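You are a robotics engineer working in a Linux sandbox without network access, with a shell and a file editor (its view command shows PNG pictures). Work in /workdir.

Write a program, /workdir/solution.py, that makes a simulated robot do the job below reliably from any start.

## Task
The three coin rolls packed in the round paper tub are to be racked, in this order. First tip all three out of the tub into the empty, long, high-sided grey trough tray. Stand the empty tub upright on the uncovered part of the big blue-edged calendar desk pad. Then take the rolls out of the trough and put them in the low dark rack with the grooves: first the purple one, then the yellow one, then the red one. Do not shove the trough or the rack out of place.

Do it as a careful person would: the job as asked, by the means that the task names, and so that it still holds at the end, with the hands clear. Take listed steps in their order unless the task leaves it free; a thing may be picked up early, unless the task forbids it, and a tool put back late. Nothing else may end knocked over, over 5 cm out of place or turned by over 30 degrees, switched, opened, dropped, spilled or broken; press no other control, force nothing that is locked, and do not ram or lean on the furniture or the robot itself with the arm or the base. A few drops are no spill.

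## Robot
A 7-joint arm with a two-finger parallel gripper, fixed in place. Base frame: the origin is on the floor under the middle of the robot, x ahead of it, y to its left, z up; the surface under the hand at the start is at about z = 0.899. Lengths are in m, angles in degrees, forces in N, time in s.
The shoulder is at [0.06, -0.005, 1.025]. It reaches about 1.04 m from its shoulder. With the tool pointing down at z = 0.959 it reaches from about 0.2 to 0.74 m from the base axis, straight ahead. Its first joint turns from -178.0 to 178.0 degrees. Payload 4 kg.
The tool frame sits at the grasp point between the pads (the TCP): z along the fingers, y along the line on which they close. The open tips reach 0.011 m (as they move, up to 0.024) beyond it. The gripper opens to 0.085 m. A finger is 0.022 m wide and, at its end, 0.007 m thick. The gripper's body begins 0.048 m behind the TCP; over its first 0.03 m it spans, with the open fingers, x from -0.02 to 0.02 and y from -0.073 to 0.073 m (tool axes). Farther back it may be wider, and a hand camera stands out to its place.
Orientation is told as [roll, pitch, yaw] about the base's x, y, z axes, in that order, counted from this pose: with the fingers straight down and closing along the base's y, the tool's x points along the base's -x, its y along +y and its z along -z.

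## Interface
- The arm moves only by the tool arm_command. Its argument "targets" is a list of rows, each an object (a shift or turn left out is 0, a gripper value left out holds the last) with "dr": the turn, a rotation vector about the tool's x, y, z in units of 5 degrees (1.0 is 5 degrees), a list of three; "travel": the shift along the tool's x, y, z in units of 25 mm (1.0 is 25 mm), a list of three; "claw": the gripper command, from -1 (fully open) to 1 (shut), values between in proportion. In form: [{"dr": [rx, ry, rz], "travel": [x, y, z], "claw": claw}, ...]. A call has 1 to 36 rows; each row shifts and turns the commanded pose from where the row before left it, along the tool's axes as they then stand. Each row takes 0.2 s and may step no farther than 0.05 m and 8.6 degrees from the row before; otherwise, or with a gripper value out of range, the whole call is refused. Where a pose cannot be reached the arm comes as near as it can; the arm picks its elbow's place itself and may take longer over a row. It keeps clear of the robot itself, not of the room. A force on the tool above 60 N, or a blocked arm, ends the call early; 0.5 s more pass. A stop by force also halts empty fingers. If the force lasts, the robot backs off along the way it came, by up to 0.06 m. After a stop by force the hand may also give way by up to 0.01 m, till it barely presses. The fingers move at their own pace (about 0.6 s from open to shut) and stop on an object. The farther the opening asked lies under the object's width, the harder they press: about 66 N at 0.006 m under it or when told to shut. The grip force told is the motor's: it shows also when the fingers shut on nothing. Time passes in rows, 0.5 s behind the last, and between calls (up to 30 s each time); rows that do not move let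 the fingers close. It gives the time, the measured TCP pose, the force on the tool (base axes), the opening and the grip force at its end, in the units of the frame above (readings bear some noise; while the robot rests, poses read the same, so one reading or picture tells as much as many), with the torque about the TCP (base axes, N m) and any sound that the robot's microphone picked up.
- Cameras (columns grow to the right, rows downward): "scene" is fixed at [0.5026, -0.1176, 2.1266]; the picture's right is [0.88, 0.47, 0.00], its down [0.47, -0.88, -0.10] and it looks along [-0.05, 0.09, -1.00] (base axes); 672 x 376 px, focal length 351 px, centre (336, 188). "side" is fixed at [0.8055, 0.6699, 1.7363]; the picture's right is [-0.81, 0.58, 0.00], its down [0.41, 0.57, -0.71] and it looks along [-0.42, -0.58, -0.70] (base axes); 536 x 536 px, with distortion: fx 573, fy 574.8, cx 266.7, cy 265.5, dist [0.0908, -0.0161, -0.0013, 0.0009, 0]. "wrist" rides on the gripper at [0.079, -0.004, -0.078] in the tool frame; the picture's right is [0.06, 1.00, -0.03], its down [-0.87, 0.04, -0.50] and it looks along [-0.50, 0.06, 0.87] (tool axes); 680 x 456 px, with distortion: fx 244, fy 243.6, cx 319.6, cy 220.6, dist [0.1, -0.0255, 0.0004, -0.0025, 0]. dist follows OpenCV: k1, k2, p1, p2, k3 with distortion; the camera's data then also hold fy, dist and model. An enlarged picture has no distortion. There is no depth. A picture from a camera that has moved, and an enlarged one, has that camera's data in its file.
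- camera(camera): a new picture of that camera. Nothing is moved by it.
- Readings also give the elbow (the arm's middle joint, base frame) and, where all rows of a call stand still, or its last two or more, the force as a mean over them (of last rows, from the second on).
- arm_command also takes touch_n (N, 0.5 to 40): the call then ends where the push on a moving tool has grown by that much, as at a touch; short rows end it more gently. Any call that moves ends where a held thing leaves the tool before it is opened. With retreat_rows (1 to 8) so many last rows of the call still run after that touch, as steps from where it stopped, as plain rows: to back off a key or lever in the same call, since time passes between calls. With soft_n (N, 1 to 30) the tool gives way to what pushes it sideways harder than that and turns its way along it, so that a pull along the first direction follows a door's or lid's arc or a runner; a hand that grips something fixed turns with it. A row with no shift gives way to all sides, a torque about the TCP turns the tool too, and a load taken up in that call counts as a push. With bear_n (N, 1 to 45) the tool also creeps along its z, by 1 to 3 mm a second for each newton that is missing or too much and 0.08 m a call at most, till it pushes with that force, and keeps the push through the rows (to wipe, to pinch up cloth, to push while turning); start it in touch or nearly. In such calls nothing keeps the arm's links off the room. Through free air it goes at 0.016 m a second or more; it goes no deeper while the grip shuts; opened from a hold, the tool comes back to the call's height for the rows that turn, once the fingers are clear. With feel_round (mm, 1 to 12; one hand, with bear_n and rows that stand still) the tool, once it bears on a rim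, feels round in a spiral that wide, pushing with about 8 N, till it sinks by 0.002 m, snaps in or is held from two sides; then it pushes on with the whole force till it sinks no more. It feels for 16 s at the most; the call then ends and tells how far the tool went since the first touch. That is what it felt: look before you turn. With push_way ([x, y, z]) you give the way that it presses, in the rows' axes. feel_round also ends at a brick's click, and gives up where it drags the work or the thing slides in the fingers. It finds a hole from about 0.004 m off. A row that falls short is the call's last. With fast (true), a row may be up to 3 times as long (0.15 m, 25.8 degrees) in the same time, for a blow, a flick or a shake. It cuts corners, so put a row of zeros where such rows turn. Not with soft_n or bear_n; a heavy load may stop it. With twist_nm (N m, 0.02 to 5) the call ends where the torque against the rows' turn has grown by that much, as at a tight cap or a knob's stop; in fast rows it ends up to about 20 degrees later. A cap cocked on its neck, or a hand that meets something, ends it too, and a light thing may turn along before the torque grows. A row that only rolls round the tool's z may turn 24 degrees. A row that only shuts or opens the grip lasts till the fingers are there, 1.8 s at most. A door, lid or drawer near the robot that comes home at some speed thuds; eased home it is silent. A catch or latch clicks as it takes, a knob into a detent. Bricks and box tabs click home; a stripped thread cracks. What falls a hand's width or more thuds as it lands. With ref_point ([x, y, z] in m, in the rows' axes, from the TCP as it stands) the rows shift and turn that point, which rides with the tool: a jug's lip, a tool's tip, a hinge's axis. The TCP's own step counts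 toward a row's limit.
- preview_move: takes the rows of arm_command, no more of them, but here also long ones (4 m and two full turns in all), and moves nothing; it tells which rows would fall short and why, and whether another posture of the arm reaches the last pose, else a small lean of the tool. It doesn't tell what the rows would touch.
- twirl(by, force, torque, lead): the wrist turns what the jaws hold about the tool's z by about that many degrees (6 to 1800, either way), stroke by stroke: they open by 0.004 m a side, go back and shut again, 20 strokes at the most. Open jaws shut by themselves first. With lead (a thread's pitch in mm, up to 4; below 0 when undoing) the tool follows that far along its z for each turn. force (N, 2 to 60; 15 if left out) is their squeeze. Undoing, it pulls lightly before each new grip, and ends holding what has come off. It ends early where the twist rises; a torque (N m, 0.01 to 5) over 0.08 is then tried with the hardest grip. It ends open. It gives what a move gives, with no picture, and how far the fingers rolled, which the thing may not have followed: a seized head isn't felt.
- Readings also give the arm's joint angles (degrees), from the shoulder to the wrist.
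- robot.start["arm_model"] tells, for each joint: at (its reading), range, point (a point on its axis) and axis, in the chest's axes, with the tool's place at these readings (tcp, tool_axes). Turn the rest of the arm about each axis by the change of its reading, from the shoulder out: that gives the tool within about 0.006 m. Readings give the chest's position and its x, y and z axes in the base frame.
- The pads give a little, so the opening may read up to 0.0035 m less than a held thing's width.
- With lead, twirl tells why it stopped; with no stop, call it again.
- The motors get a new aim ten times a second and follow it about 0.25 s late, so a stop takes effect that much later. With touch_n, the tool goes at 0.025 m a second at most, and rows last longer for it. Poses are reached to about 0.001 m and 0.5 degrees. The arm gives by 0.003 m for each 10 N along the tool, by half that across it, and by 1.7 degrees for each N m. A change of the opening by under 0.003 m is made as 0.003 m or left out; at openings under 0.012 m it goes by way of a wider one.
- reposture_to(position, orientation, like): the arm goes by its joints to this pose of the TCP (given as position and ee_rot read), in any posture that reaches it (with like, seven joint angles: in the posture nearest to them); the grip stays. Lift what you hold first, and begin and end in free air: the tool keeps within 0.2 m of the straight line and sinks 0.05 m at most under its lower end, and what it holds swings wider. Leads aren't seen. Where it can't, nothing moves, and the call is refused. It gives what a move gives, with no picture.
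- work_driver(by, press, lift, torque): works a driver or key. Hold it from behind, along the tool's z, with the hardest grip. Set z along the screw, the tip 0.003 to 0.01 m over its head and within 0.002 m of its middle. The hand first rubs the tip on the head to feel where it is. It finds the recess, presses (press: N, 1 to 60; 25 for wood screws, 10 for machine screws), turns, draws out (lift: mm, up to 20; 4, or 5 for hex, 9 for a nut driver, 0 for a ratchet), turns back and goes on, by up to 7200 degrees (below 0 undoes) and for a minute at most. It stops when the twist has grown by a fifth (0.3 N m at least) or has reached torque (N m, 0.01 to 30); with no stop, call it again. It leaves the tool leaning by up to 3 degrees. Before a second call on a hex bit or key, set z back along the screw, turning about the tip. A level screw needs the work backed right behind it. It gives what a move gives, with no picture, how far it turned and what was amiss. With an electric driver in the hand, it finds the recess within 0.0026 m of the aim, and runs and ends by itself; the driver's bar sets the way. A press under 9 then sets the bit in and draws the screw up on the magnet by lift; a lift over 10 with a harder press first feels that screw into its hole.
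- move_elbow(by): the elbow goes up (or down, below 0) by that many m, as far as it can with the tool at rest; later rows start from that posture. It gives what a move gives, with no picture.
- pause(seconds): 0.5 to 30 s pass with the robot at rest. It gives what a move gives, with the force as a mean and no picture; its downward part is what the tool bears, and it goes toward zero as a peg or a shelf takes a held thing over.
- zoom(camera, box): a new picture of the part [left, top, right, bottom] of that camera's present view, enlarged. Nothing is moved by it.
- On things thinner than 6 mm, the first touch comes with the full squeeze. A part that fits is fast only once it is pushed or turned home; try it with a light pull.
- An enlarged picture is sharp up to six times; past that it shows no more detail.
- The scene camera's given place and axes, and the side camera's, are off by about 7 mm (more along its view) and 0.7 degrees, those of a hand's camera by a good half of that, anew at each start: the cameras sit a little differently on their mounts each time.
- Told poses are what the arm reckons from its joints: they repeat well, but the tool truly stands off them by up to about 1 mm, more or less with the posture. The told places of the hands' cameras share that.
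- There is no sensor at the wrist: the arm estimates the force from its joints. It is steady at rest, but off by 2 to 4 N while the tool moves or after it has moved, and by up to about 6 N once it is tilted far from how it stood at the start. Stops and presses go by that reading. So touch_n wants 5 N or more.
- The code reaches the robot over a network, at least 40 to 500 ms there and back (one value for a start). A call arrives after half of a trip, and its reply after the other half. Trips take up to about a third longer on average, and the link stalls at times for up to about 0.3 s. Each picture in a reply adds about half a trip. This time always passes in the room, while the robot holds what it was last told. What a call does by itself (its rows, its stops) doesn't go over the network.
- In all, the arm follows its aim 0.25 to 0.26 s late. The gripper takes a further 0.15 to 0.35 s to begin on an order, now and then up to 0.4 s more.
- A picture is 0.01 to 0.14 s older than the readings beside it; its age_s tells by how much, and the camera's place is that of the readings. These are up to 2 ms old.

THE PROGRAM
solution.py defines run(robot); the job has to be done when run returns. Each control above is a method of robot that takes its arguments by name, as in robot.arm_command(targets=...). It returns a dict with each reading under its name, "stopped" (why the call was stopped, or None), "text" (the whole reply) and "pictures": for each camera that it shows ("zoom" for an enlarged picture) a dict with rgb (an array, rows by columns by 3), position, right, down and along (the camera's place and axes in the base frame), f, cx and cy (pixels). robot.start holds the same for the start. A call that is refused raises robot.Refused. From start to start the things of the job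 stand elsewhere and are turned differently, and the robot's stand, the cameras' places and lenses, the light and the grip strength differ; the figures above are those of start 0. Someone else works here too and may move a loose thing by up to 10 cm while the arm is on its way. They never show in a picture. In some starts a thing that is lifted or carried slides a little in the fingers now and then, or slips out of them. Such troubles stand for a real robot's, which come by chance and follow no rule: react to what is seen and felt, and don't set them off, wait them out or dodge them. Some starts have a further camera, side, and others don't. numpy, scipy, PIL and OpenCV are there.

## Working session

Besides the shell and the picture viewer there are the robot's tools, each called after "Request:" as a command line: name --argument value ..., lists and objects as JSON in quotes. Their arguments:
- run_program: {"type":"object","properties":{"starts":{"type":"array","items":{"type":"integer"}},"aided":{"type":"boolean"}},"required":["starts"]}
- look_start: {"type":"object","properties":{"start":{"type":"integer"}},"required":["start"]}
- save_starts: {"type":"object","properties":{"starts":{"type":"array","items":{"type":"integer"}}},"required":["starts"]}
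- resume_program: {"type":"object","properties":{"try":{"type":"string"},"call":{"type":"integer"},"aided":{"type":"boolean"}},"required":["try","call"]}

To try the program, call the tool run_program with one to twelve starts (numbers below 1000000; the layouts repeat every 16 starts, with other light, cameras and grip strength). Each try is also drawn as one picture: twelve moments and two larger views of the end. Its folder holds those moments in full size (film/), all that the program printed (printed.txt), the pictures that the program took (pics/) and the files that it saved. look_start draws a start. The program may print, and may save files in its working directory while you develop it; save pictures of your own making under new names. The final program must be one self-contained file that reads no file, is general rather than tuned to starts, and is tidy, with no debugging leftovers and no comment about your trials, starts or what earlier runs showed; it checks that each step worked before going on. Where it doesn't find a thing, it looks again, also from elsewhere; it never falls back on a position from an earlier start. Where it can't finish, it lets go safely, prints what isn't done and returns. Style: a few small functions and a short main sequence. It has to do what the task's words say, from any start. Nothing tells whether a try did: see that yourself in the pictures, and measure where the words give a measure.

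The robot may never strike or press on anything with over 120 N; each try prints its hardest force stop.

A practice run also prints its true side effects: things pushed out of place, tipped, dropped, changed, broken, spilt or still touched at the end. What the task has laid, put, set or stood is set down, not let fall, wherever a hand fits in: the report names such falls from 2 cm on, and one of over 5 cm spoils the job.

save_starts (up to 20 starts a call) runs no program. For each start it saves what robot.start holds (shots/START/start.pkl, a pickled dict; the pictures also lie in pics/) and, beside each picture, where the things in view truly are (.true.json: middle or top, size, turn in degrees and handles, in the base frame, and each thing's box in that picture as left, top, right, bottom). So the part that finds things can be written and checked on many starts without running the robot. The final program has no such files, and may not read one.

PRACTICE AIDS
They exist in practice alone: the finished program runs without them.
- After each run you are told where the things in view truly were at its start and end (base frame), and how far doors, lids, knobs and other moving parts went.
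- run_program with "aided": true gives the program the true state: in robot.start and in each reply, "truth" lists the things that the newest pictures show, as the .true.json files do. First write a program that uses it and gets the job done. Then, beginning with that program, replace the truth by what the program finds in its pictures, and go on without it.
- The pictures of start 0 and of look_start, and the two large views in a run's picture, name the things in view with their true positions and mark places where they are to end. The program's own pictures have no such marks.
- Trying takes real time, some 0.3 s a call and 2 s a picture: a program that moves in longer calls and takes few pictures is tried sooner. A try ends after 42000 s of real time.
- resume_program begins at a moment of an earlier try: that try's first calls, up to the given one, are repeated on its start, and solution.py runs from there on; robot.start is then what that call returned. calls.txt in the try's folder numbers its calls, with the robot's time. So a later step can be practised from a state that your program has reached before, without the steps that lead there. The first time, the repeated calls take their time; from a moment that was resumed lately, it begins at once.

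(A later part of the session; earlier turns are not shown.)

```bash
cd /workdir && sed -n 420,760p solution.py
```

```text
    """Fit a cylinder to (view, patch) pairs, level at height rest if it can: the roll, the share that fits."""
    directions = np.array([heading(a)[:2] for a in range(0, 360, 10)]).T
    ring = np.radians(np.arange(0, 360, 6))[:, None]
    extents = [(patch @ directions).max(0) for _, patch in sightings]

    def roll_of(x, y, yaw, rise=0.0, pitch=0.0):
        return Roll(kind, rest * UP + np.array([x, y, rise]) / 1000, turn(heading(yaw - 90), pitch) @ heading(yaw))

    def misfit(numbers):
        _, centre, axis = roll_of(*numbers)
        side = heading(numbers[2] + 90)
        normals, gaps = np.cos(ring) * side + np.sin(ring) * np.cross(axis, side), []
        for (view, _), extent in zip(sightings, extents):
            front = kind.radius * normals[normals @ (view.origin - centre) > 0]
            ends = centre + np.vstack([front + axis * kind.length / 2, front - axis * kind.length / 2])
            gaps.append((extent - (view.flat(ends) @ directions).max(0)) * ((centre - view.origin) @ view.axes[:, 2]))
        gaps = 1000 * np.concatenate(gaps)
        return np.r_[np.where(gaps < 0, 0.6, 1.0) * gaps, numbers[3:] / 4]

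    view, patch = sightings[0]
    seen = view.on_plane(patch, rest + kind.radius / 2)
    level, fits = np.r_[1000 * seen.mean(0)[:2], bearing(long_axis(seen))], []
    foot = view.on_plane(patch, rest + kind.length / 2).mean(0)
    standing = np.r_[1000 * foot[:2], level[2], 1000 * (kind.length / 2 - kind.radius), 90]
    for numbers in (level, np.r_[level, 0, 0], standing):
        for scale in (3, 1):
            fit = least_squares(misfit, numbers, loss="cauchy", f_scale=scale)
            numbers = fit.x
        if roll_of(*numbers).centre[2] > rest - 0.003:
            fits.append((roll_of(*numbers), np.mean(np.abs(fit.fun) < 1.5)))
    return max(fits, key=lambda fit: fit[1] + 0.2 * (fit is fits[0]))


# ---------------------------------------------------------------- the workplace

class Workplace:
    """The arm, its cameras and what they have found."""

    def __init__(self, robot):
        self.robot, self.arm = robot, Arm(robot)
        self.counter, self.mount, self.places, self.rolls = ROUGH_COUNTER, np.zeros(6), {}, {}
        self.pinch = None
        self.first_view = View(robot.start["pictures"]["scene"], on_hand=False)
        (p, R), wrist = self.arm.pose, robot.start["pictures"]["wrist"]
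        self.camera = R.T @ (wrist["position"] - p)
        self.squint = np.degrees(np.arcsin(-R[:, 0] @ wrist["along"])) - 12

    def view(self, camera="wrist"):
        picture = self.robot.camera(camera=camera)["pictures"][camera]
        return View(picture, self.mount) if camera == "wrist" else View(picture, on_hand=False)

    def look(self, target, yaw, distance=0.22, slant=0):
        """A hand picture of target, from above or slanting along yaw, or as nearly so as can be."""
        self.arm.rise(self.counter + 0.11)
        outward = np.cross(heading(azimuth(target)), UP)
        for lean, side in itertools.product((0, 12, 24, 36), (0, 180)):
            frame = turn(outward, lean) @ turn(UP, yaw + side) @ turn([0, -1, 0], slant)
            R = frame @ DOWN @ turn([0, 1, 0], self.squint)
            if self.arm.fly((target + distance * frame[:, 2] - R @ self.camera, R)):
                return self.view()
        raise Trouble("the hand camera cannot get over the place to be looked at")

    def overviews(self):
        """Sets of views that cover the counter, each from somewhere else, with the area covered."""
        area = np.array([0.45, 0.0, self.counter]), (0.4, 0.85)
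        yield [self.view("scene")], *area
        yield [self.look(at_height(SHOULDER + 0.48 * heading(angle), self.counter), angle - 180, 0.34)
               for angle in (50, 15, -20, -55)], *area
        yield [self.view("scene")], *area

    def best_match(self, thing, views, *area):
        """The likeliest place in the views or in the first picture, where the arm hid other parts."""
        return max((search(thing, v, *area) for v in (views, [self.first_view])), key=lambda match: match[0])[1]

    def guesses(self, thing):
        """Likely places of a thing: where it last was, then the best matches in overviews."""
        if thing in self.places:
            yield self.places[thing]
        for views, centre, half in self.overviews():
            avoid = [self.best_match(RACK, views, centre, half).foot] if thing is TROUGH else []
            for _ in range(2):
                place = self.best_match(thing, views, centre, half, avoid)
                avoid.append(place.foot)
                yield place

    def spot(self, thing, view, near):
        """Note where a hand picture shows the thing, close to near; tells whether it does."""
        score, place = search(thing, [view], at_height(near, self.counter), (0.12 + thing.length / 2,) * 2)
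        doubt, spacing = {TUB: (0.018, 60), TROUGH: (0.012, 180), RACK: (GROOVE, 180)}[thing]
        shifts = [0] + [doubt * heading(place.yaw + angle) for angle in range(0, 360, spacing)]
        fits = [refine(thing, view, place._replace(foot=place.foot + shift)) for shift in shifts]
        place, share = max(fits, key=lambda fit: fit[1])
        if score + share < thing.least_match:
            return False
        self.places[thing] = place
        return True

    def locate(self, thing):
        """Find a thing from close above; gives the picture."""
        for attempt, guess in enumerate(self.guesses(thing)):
            distance = (0.19 if thing is TUB else 0.22) + 0.01 * attempt
            for _ in range(3):
                outward = azimuth(guess.foot)
                yaw = outward - 50 if thing is TUB else wrap(guess.yaw + 90, outward - 270, 180)
                view = self.look(at_height(guess.foot, self.counter + thing.height), yaw, distance)
                if not self.spot(thing, view, guess.foot):
                    break
                if apart(self.places[thing].foot, guess.foot) < 0.04:
                    return view
                guess = self.places[thing]
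        raise Trouble(f"the {thing.name} was not found")

    def still_there(self, thing):
        """Whether a hand picture from here shows the thing's edges where it was found."""
        view, place = self.view(), self.places[thing]
        least = 0.5 if thing is TUB else 0.25
        if thing is TROUGH:  # mostly hidden by the held tub, so no place nearby may fit better
            least = max(least, 0.9 * refine(thing, view, place)[1])
        return refine(thing, view, place, steps=[0.0007])[1] > least

    def pad_spots(self):
        """A bare spot of the desk pad from each overview that shows one."""
        for views, centre, half in self.overviews():
            spot = bare_pad_spot(views, centre + PAD * UP, half)
            if spot is not None:
                yield spot
        raise Trouble("the desk pad was not found")

    def survey(self):
        """Take the counter's height and the hand camera's mount from the desk pad's print."""
        looks = ((-215, 0.05, 0.2, -5), (-130, 0, 0.31, 12), (-45, -0.03, 0.25, 38))
        for spot in self.pad_spots():
            outward = azimuth(spot)
            result = calibrate([self.look(spot + shift * heading(outward), outward + side, distance, slant).picture
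                                for side, shift, distance, slant in looks], spot)
            if result:
                self.counter, self.mount = result[0] - PAD, result[1]
                return

    def holder(self, point):
        """The tray that a point lies over, or None."""
        for tray in (TROUGH, RACK):
            if tray in self.places and beyond(tray, self.places[tray], point) < 0:
                return tray
        return None

    def rest(self, kind, point):
        """The height of the middle of a roll that lies flat at point."""
        return self.counter + kind.radius + (FLOOR if self.holder(point) else 0)

    def sighting(self, kind, view, near, within):
        """The largest patch of a roll's colour that lies within some distance of near, or None."""
        for patch in patches(kind, view):
            if apart(view.on_plane(patch, near[2]).mean(0), near) < within:
                return view, patch
        return None

    def note_rolls(self, view, near):
        """Note the rolls that a picture shows in the same tray as near, or else close to it."""
        tray, sightings = self.holder(near), {}
        for kind in KINDS:
            for patch in patches(kind, view):
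                where = view.on_plane(patch, self.counter + 0.02).mean(0)
                if self.holder(where) is tray and (tray or apart(where, near) < 0.08):
                    roll, share = fit_roll(kind, [(view, patch)], self.rest(kind, where))
                    if share > (0.3 if tray else 0.75):
                        self.rolls[kind], sightings[kind] = roll, (view, patch)
                        break
        return sightings

    def roll_guesses(self, kind):
        """Where a roll last was, the two trays, then wherever its colour has newly appeared."""
        if kind in self.rolls:
            yield self.rolls[kind].centre
        yield self.places[TROUGH].foot
        yield self.places[RACK].foot
        for views, centre, half in self.overviews():
            (points, now), (_, before) = (top_view(v, centre + 0.02 * UP, half) for v in (views, [self.first_view]))
            old = blur(coloured(kind, *appearance(before)[1:]), 2 + 4 * views[0].on_hand) > 0.05
            for blob in blobs(coloured(kind, *appearance(now)[1:]) & ~old)[:3]:
                yield points[tuple(blob.T)].mean(0)

    def find_roll(self, kind):
        """Look until a roll is seen; gives the sightings of it and its neighbours."""
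        for guess in self.roll_guesses(kind):
            tray = self.holder(guess)
            view = self.locate(tray) if tray else self.look(guess, azimuth(guess) - 180)
            sightings = self.note_rolls(view, self.places[tray].foot if tray else guess)
            if kind in sightings:
                return sightings
        raise Trouble(f"the {kind.name} roll was not found")

    def besides(self, kind):
        return [roll for roll in self.rolls.values() if roll.kind is not kind]

    def is_racked(self, kind):
        roll, rack = self.rolls[kind], self.places[RACK]
        along, across, _ = local(roll.centre, rack)
        return (self.holder(roll.centre) is RACK and abs(roll.axis @ heading(rack.yaw)) < 0.2 and abs(across) < 0.035
                and abs(along % GROOVE - GROOVE / 2) < 0.011)

    def clearance(self, points, target, rolls=()):
        """How far points stay from the counter, trays and rolls, coming down beside target."""
        gaps = [points[:, 2] - self.counter - (FLOOR if self.holder(target) else 0)]
        for tray in {TROUGH, RACK} & set(self.places):
            along, _, height = local(points, self.places[tray]).T
            out = beyond(tray, self.places[tray], points)
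            gaps.append(np.maximum(-out - WALL if self.holder(target) is tray else out, height - tray.height))
            if tray is RACK and self.holder(target) is RACK:
                gaps.append(np.maximum(np.abs(wrap(along, -GROOVE / 2, GROOVE)) - WALL / 2, height - RIB))
        for kind, centre, axis in rolls:
            along = (points - centre) @ axis
            off = points - centre - np.outer(along, axis)
            off[:, 2] = np.maximum(off[:, 2], 0)
            gaps.append(np.maximum(np.abs(along) - kind.length / 2, np.linalg.norm(off, axis=1) - kind.radius))
        return np.min(gaps)


def beyond(tray, place, points):
    """How far points lie outside a tray's outline (negative inside)."""
    return (np.abs(local(points, place)[..., :2]) - [tray.length / 2, tray.width / 2]).max(-1)


# ---------------------------------------------------------------- the hand's shape

def fingertip(width):
    """How far the fingertips reach beyond the TCP at an opening."""
    return np.sqrt(0.0575 ** 2 - (width / 2 - 0.0057) ** 2) - 0.033


def fingers(width):
    sections = [(0, 0.0075, 0.011)] + [(back, 0.0145, 0.011) for back in (0.007, 0.015, 0.023, 0.031, 0.039)]
    sections += [(0.043, 0.023, 0.0195), (0.05, 0.034, 0.0195)]
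    return np.array([(x * half, side * (width / 2 + y * thick), fingertip(width) - back)
                     for back, thick, half in sections
                     for x in (-1, -0.5, 0, 0.5, 1) for y in (0, 0.5, 1) for side in (-1, 1)])


HAND_BODY = np.vstack([list(itertools.product(*box)) for box in (
    ((-0.02, 0.02), (-0.073, 0.073), (-0.048, -0.078)),
    ((0.07, 0.11), (-0.022, 0.022), (-0.078, -0.118)),
    ((-0.05, 0.04), (-0.045, 0.045), (-0.078, -0.115)),
    ((-0.05, 0.09), (-0.045, 0.045), (-0.15, -0.3)))])


def placed(points, pose):
    return points @ pose[1].T + pose[0]


# ---------------------------------------------------------------- the tub

def rim_pinch(slant):
    """The tool's pose that pinches the wall opposite the lip, in the rim's frame (x towards the lip)."""
    tangent = heading(90)
    up_wall = turn(tangent, -7) @ UP
    y = np.cross(tangent, up_wall)
    z = turn(y, slant) @ -up_wall
    x = np.cross(y, z)
    corner = 0.049 * heading(180) - 0.031 * up_wall + 0.001 * tangent
    return corner + 0.011 * x - fingertip(0) * z, np.c_[x, y, z]


def holding(pinch, rim, rotation):
    """The tool's pose when the pinched tub has its rim's middle at rim, turned by rotation."""
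    return rim + rotation @ pinch[0], rotation @ pinch[1]


def pouring_way(work, pinch, veer):
    """Poses that tip the tub over its lip, as low in the trough as is clear of the walls."""
    trough = work.places[TROUGH]
    direction = wrap(trough.yaw, -150, 90)
    lengthwise = abs(wrap(direction - trough.yaw, -90, 180)) < 45
    aim = trough.foot + 0.05 * heading(direction)
    run_ups = (0.07, 0.07, 0.095, 0.12) if lengthwise else (0.05, 0.05, 0.058, 0.065)
    shell = np.array([(0.056 - 0.2 * depth) * heading(a) - depth * UP
                      for a in range(0, 360, 10) for depth in np.linspace(0, TUB.height, 12)])
    way = []
    for tilt in (0, 20, 40, 60, 72, 82, 90, 97, 107, 115):
        rotation = turn(UP, direction + veer) @ turn([0, 1, 0], tilt)
        lip = aim - heading(direction + veer) * np.interp(tilt, (0, 85, 100, 115), run_ups)
        for height in np.arange(np.interp(tilt, (0, 30, 60, 82), (0.15, 0.125, 0.08, 0.03)), 0.2, 0.002):
            rim = lip + height * UP - TUB.width / 2 * rotation[:, 0]
            pose = holding(pinch, rim, rotation)
            solid = np.vstack([placed(shell, (rim, rotation)), placed(np.vstack([fingers(0), HAND_BODY]), pose)])
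            if work.clearance(solid, trough.foot) > 0.008:
                break
        way.append(pose)
    return way


def packing(work, view, foot):
    """The bearing of the rolls that lie in the tub, or None if it is empty."""
    inside, total = foot + 0.025 * UP, 0j
    for kind in KINDS:
        sighting = work.sighting(kind, view, inside, 0.04)
        if sighting:
            seen = view.on_plane(sighting[1], inside[2])
            total += np.sqrt(len(seen)) * np.exp(2j * np.radians(bearing(long_axis(seen))))
    return np.degrees(np.angle(total)) / 2 if total else None


def tub_plans(work, packed):
    """Ways to handle the tub, best first: the pinch, the pose that takes it, and the pour."""
    foot = work.places[TUB].foot
    facing = azimuth(foot) - 40 if packed is None else wrap(packed + 90, azimuth(foot) - 130, 180)
    for skew, slant, veer in itertools.product((0, 180, -25, 25, -60, 60), (33, 41, 24), (0, -10)):
        pinch = rim_pinch(slant)
        pose = holding(pinch, foot + TUB.height * UP, turn(UP, facing + skew))
        if work.clearance(placed(np.vstack([fingers(0.019), HAND_BODY]), pose), foot) > 0.003:
            pour = [raised(pose, 0.08)] * 2 if packed is None else pouring_way(work, pinch, veer)
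            yield pinch, pose, pour
            yield pinch, pose, pour[:-1]


def take_tub(work, packed):
    """Pinch the tub's wall in a way that lets it be tipped, and lift it; gives the pour, or None."""
    arm, foot = work.arm, work.places[TUB].foot
    arm.open(0.019)
    for pinch, pose, pour in tub_plans(work, packed):
        hover, lifted = (foot + TUB.height * UP - pose[1] @ [0.03, 0.02, 0.125], pose[1]), raised(pose, 0.08)
        if arm.fly(hover) and arm.reaches([pose, lifted] + path(lifted, pour[0]) + pour[1:]):
            work.pinch = pinch
            break
    else:
        raise Trouble("the tub cannot be handled where it stands")
    if work.still_there(TUB):
        arm.follow([(pose[0] + 0.05 * UP + 0.12 * at_height(pose[0] - foot, 0), pose[1])])
        if arm.feel(pose) < 0.01:
            arm.close()
        if arm.carry([lifted], step=0.015):
            return pour
        arm.open(0.018)
    return None


def held_tub(work):
    """The place of the upright tub in the hand."""
    offset, rotation = work.pinch
    return Place(placed(-offset @ rotation, work.arm.pose) - TUB.height * UP, 0)
```

```bash
cd /workdir && sed -n 836,1030p solution.py; cat dev/ends.py
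```

```text
    far = apart(backed(pose, 0.23)[0], SHOULDER) - 0.62
    return 0.02 * max(low, 0) + 0.03 * max(far, 0) + 1e-4 * max(abs(wrist_angle(pose)) - 150, 0)


def grasps(work, kind):
    """The grasps of a roll that are clear of everything else, best first."""
    roll, others, options = work.rolls[kind], work.besides(kind), []
    for style in STYLES:
        if options and not style.firm:
            break
        width = kind.length if style.endwise else 2 * kind.radius
        for play, slide in style.plays:
            hand = np.vstack([fingers(width + 2 * play), fingers(width), HAND_BODY])
            for (R, lean), shift, depth in itertools.product(
                    frames(roll.axis, style.endwise, style.leans), both_ways(style.shifts), style.depths):
                held = np.array([shift, 0, fingertip(width) - depth])
                pose = roll.centre - R @ held + slide * R[:, 1], R
                gap = work.clearance(placed(hand, pose), roll.centre, others)
                if gap > (0.0005 if style.firm else -0.007):
                    merit = (min(gap, 0.004 if style.firm else 0.001) + 0.3 * (play - abs(slide) + depth)
                             + 0.001 * style.endwise - 0.1 * abs(shift) - 3e-5 * abs(lean) - awkwardness(work, pose))
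                    options.append((merit, Grasp(pose, width + 2 * play, width, style.endwise, held, style.firm)))
    return best_first(options)


def groove_poses(work, kind, grasp, racked):
    """Tool poses that lay the held roll in a free groove, best first."""
    rack, options = work.places[RACK], []
    hand = np.vstack([fingers(grasp.width), fingers(grasp.width + 0.01), HAND_BODY])
    for offset in GROOVE * (np.arange(8) - 3.5):
        centre = rack.foot + offset * heading(rack.yaw) + (FLOOR + kind.radius) * UP
        if any(apart(roll.centre, centre) < 0.03 for roll in racked):
            continue
        for R, lean in frames(heading(rack.yaw + 90), grasp.endwise, (12, 24, 36)):
            pose = centre - R @ grasp.held, R
            gap = work.clearance(placed(hand, pose), centre, racked)
            if gap > -0.006:
                merit = (min(gap, 0.003) - 0.3 * offset ** 2 - 0.01 * apart(centre, SHOULDER) - 5e-5 * abs(lean)
                         - 1e-5 * abs(wrist_angle(pose) - wrist_angle(grasp.pose)) - awkwardness(work, pose))
                options.append((merit, pose))
    return best_first(options)


def carry_over_groove(work, kind, grasp):
    """Bring the held roll over the best groove within reach; gives the pose that lays it in."""
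    arm = work.arm
    for goal in groove_poses(work, kind, grasp, work.besides(kind))[:40]:
        way = path(arm.pose, (at_height(goal[0], work.counter + CARRYING_HEIGHT), goal[1]))
        if arm.reaches(way + [goal]):
            arm.carry(way, step=0.03)
            return goal
    raise Trouble("no groove is within reach")


def choose_grasp(work, kind, sightings):
    """Hover over a roll and fit the rolls again from there; gives the best grasp, or None."""
    arm = work.arm
    first = next((g for g in grasps(work, kind)[:200]
                  if arm.fly(raised(backed(g.pose, 0.06), 0.035)) and arm.reaches([g.pose])), None)
    if not first:
        return None
    arm.open(first.opening if first.endwise else 0.07)
    view = work.view()
    for other, sighting in sightings.items():
        centre = work.rolls[other].centre
        second = work.sighting(other, view, centre, 0.03)
        roll, share = fit_roll(other, [sighting, second], work.rest(other, centre)) if second else (None, 0)
        if share > 0.5:
            work.rolls[other] = roll
        elif other is kind:
            return None
    return next((g for g in grasps(work, kind)
                 if g.pose[1][:, 1] @ first.pose[1][:, 1] > 0.9 and arm.reaches([g.pose])), None)


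def take_roll(arm, grasp):
    """Close the hand on a roll; tells whether it holds it as planned."""
    arm.open(grasp.opening)
    arm.follow([backed(grasp.pose, 0.06)])
    if arm.feel(grasp.pose) < 0.007:
        arm.follow([grasp.pose])
        if abs(arm.close() - grasp.width) < 0.005:
            return True
    arm.open(grasp.opening)
    arm.follow([backed(arm.pose, 0.02)])
    return False


def lay_in_rack(work, kind, grasp):
    """Carry the held roll to a groove; tells whether it stayed in the hand until it was set down there."""
    arm, goal = work.arm, work.arm.taken_at
    if arm.carry([(at_height(arm.pose[0], work.counter + CARRYING_HEIGHT), arm.pose[1])], step=0.015):
        goal = carry_over_groove(work, kind, grasp)
        if arm.holding and not work.still_there(RACK):
            work.note_rolls(work.locate(RACK), work.places[RACK].foot)
            goal = carry_over_groove(work, kind, grasp)
    laid = arm.set_down(goal)
    work.rolls[kind] = work.rolls[kind]._replace(centre=placed(grasp.held, arm.pose))
    arm.follow([backed(arm.pose, 0.02)])
    return laid


def lay_flat(work, roll):
    """Take a roll that stands on end by its top, and tilt it until it lies down towards the trough's middle."""
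    arm, ahead = work.arm, heading(bearing(work.places[TROUGH].foot - roll.centre))
    edge = roll.centre + roll.kind.radius * ahead - (roll.kind.length / 2 - 0.002) * UP
    top = roll.centre + (roll.kind.length / 2 + 0.011) * UP
    R = min((R for R, _ in frames(ahead, False, ())), key=lambda R: abs(wrist_angle((top, R))))
    tilts = [turn(np.cross(UP, ahead), angle) for angle in (15, 30, 45)]
    width = 2 * roll.kind.radius
    if arm.fly((top + 0.07 * UP, R)) and take_roll(arm, Grasp((top, R), width + 0.02, width, False, None, False)):
        arm.carry([(edge + tilt @ (top + 0.002 * UP - edge), tilt @ R) for tilt in tilts], angle=4)
        arm.open(width + 0.01)


def make_room(work, kind, sightings):
    """Shift a hemmed-in roll, or the last one in its way, towards the middle of the trough."""
    arm, roll, middle = work.arm, work.rolls[kind], work.places[TROUGH].foot
    ahead = heading(bearing(roll.axis) + 90)
    ahead *= np.sign(ahead @ (middle - roll.centre))
    for other in sorted(work.besides(kind), key=lambda other: other.centre @ ahead):
        if 0 < (other.centre - roll.centre) @ ahead < 0.045 and apart(other.centre, roll.centre) < 0.065:
            roll = other
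    grasp = choose_grasp(work, roll.kind, sightings)
    if grasp and take_roll(arm, grasp):
        p, R = arm.pose
        shift = 0.022 * ahead + np.clip(roll.axis @ (middle - p), -0.025, 0.025) * at_height(roll.axis, 0)
        arm.carry([(p + 0.005 * UP + share * shift, R) for share in (0.1, 1)], step=0.008)
        arm.feel((p + shift, R))
        arm.open(grasp.opening)
        arm.follow([backed(arm.pose, 0.02)])


def rack_roll(work, kind):
    """Look and act until the roll has been set down in a groove and is seen lying there."""
    hemmed_in = laid = False
    for _ in range(12):
        sightings = work.find_roll(kind)
        roll = work.rolls[kind]
        if abs(roll.axis[2]) > 0.9:
            lay_flat(work, roll)
        elif laid and work.is_racked(kind):
            return
        elif work.holder(roll.centre) is TROUGH and (hemmed_in or not any(g.firm for g in grasps(work, kind))):
            make_room(work, kind, sightings)
            hemmed_in = False
        else:
            grasp = choose_grasp(work, kind, sightings)
            hemmed_in = grasp and not take_roll(work.arm, grasp)
            if work.arm.holding:
                laid = lay_in_rack(work, kind, grasp)
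    raise Trouble(f"the {kind.name} roll could not be racked")


def rack_rolls(work):
    """Rack the rolls in their order, then lay back any that the last picture shows out of its groove."""
    work.locate(RACK)
    for kind in KINDS:
        rack_roll(work, kind)
    for kind in KINDS:
        if not work.is_racked(kind):
            rack_roll(work, kind)


# ---------------------------------------------------------------- the job

def run(robot):
    work = Workplace(robot)
    steps = [("measuring the counter", Workplace.survey),
             ("tipping the rolls into the trough", empty_tub),
             ("standing the tub on the desk pad", stand_tub),
             ("racking the rolls", rack_rolls)]
    for done, (_, step) in enumerate(steps):
        try:
            step(work)
        except (Trouble, robot.Refused) as trouble:
            print(f"Stopped: {trouble}. Not done: {', '.join(name for name, _ in steps[done:])}.")
            break
    if work.arm.holding:
        work.arm.put_back()
    work.arm.rise(work.counter + 0.13)
import glob,cv2,sys,numpy as np
ims=[]
for d in sorted(glob.glob(f'/workdir/runs/{sys.argv[1]}*')):
    print(d.split('/')[-1],open(d+'/printed.txt').read().strip().replace('\n',' | '))
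    f=cv2.imread(d+'/film.png')
    a=cv2.resize(cv2.imread(sorted(glob.glob(d+'/film/*'))[-1]),(400,225)); b=cv2.imread(sorted(glob.glob(d+'/pics/*wrist.png'))[-1])
    cv2.putText(a,d.split('start')[-1],(5,20),0,.7,(0,255,255),2)
    ims+=[cv2.resize(i,(260,150)) for i in (a,b)]
while len(ims)%6: ims.append(np.zeros_like(ims[0]))
cv2.imwrite('/tmp/m.png',np.vstack([np.hstack(ims[i:i+6]) for i in range(0,len(ims),6)]))
```

Request:
run_program --starts '[220]'

```text
start 220: the program ran to its end; ended at 279 s after 187 calls; force stops 0; side effects: none; picture: runs/048_start220/film.png
truly, at the start (base frame, m): paper tub middle [0.495, 0.182, 0.935], turned -68.0 degrees; narrow tray middle [0.42, -0.083, 0.925], turned 91.0 degrees; desk pad top [0.482, 0.368, 0.903], turned -86.0 degrees; two euro coin roll middle [0.508, 0.189, 0.917], turned 112.0 degrees; coin roll tray middle [0.503, -0.555, 0.909], turned -75.0 degrees; one euro coin roll middle [0.479, 0.176, 0.916], turned 108.0 degrees; five cent coin roll middle [0.492, 0.172, 0.937], turned 129.0 degrees; plus key middle [0.624, -0.216, 0.919], slid to -0.0 (shut 0.0, open 0.002); equals key middle [0.622, -0.188, 0.919], slid to -0.0 (shut 0.0, open 0.002); comma key middle [0.62, -0.16, 0.919], slid to -0.0 (shut 0.0, open 0.002); minus key middle [0.65, -0.214, 0.919], slid to -0.0 (shut 0.0, open 0.002); zero key middle [0.618, -0.132, 0.919], slid to -0.0 (shut 0.0, open 0.002); three key middle [0.648, -0.186, 0.919], slid to -0.0 (shut 0.0, open 0.002); two key middle [0.646, -0.158, 0.919], slid to -0.0 (shut 0.0, open 0.002); ten euro banknote middle [0.66, -0.281, 0.905], its own corners [[0.6, -0.32, 0.904], [0.727, -0.308, 0.904], [0.72, -0.242, 0.904], [0.594,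 -0.253, 0.904]], 100% lying open; one key middle [0.644, -0.13, 0.919], slid to -0.0 (shut 0.0, open 0.002)
truly, at the end (base frame, m): paper tub middle [0.509, 0.383, 0.938], turned -140.0 degrees; narrow tray middle [0.42, -0.085, 0.925], turned 91.0 degrees; desk pad top [0.482, 0.368, 0.903], turned -86.0 degrees; two euro coin roll middle [0.488, -0.5, 0.918], turned 15.0 degrees; coin roll tray middle [0.503, -0.555, 0.909], turned -75.0 degrees; one euro coin roll middle [0.498, -0.541, 0.916], turned 15.0 degrees; five cent coin roll middle [0.478, -0.462, 0.915], turned 15.0 degrees; bell button middle [0.668, -0.697, 0.96], slid to -0.0 (shut 0.0, open 0.005); receipt pad middle [0.686, -0.547, 0.903], turned -62.0 degrees; desk bell middle [0.668, -0.697, 0.926], turned -86.0 degrees; ten euro banknote middle [0.66, -0.281, 0.905], its own corners [[0.6, -0.32, 0.904], [0.727, -0.308, 0.904], [0.72, -0.242, 0.904], [0.594, -0.253, 0.904]], 100% lying open; rubber stamp middle [0.806, -0.583, 0.939], turned -78.0 degrees; ink pad middle [0.798, -0.699, 0.908], turned -86.0 degrees; plus key middle [0.624, -0.216, 0.919], slid to -0.0 (shut 0.0, open 0.002); minus key middle [0.65, -0.214, 0.919], slid to -0.0 (shut 0.0, open 0.002); equals key middle [0.622, -0.188, 0.919], slid to -0.0 (shut 0.0, open 0.002)
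truly, parts that move: plus key slides from 0 (shut) to 2 (open) mm: -0 at the start, -0 to -0 on the way, -0 at the end; equals key slides from 0 (shut) to 2 (open) mm: -0 at the start, -0 to -0 on the way, -0 at the end; comma key slides from 0 (shut) to 2 (open) mm: -0 at the start, -0 to -0 on the way, -0 at the end; minus key slides from 0 (shut) to 2 (open) mm: -0 at the start, -0 to -0 on the way, -0 at the end; zero key slides from 0 (shut) to 2 (open) mm: -0 at the start, -0 to -0 on the way, -0 at the end; three key slides from 0 (shut) to 2 (open) mm: -0 at the start, -0 to -0 on the way, -0 at the end; two key slides from 0 (shut) to 2 (open) mm: -0 at the start, -0 to -0 on the way, -0 at the end; one key slides from 0 (shut) to 2 (open) mm: -0 at the start, -0 to -0 on the way, -0 at the end
```

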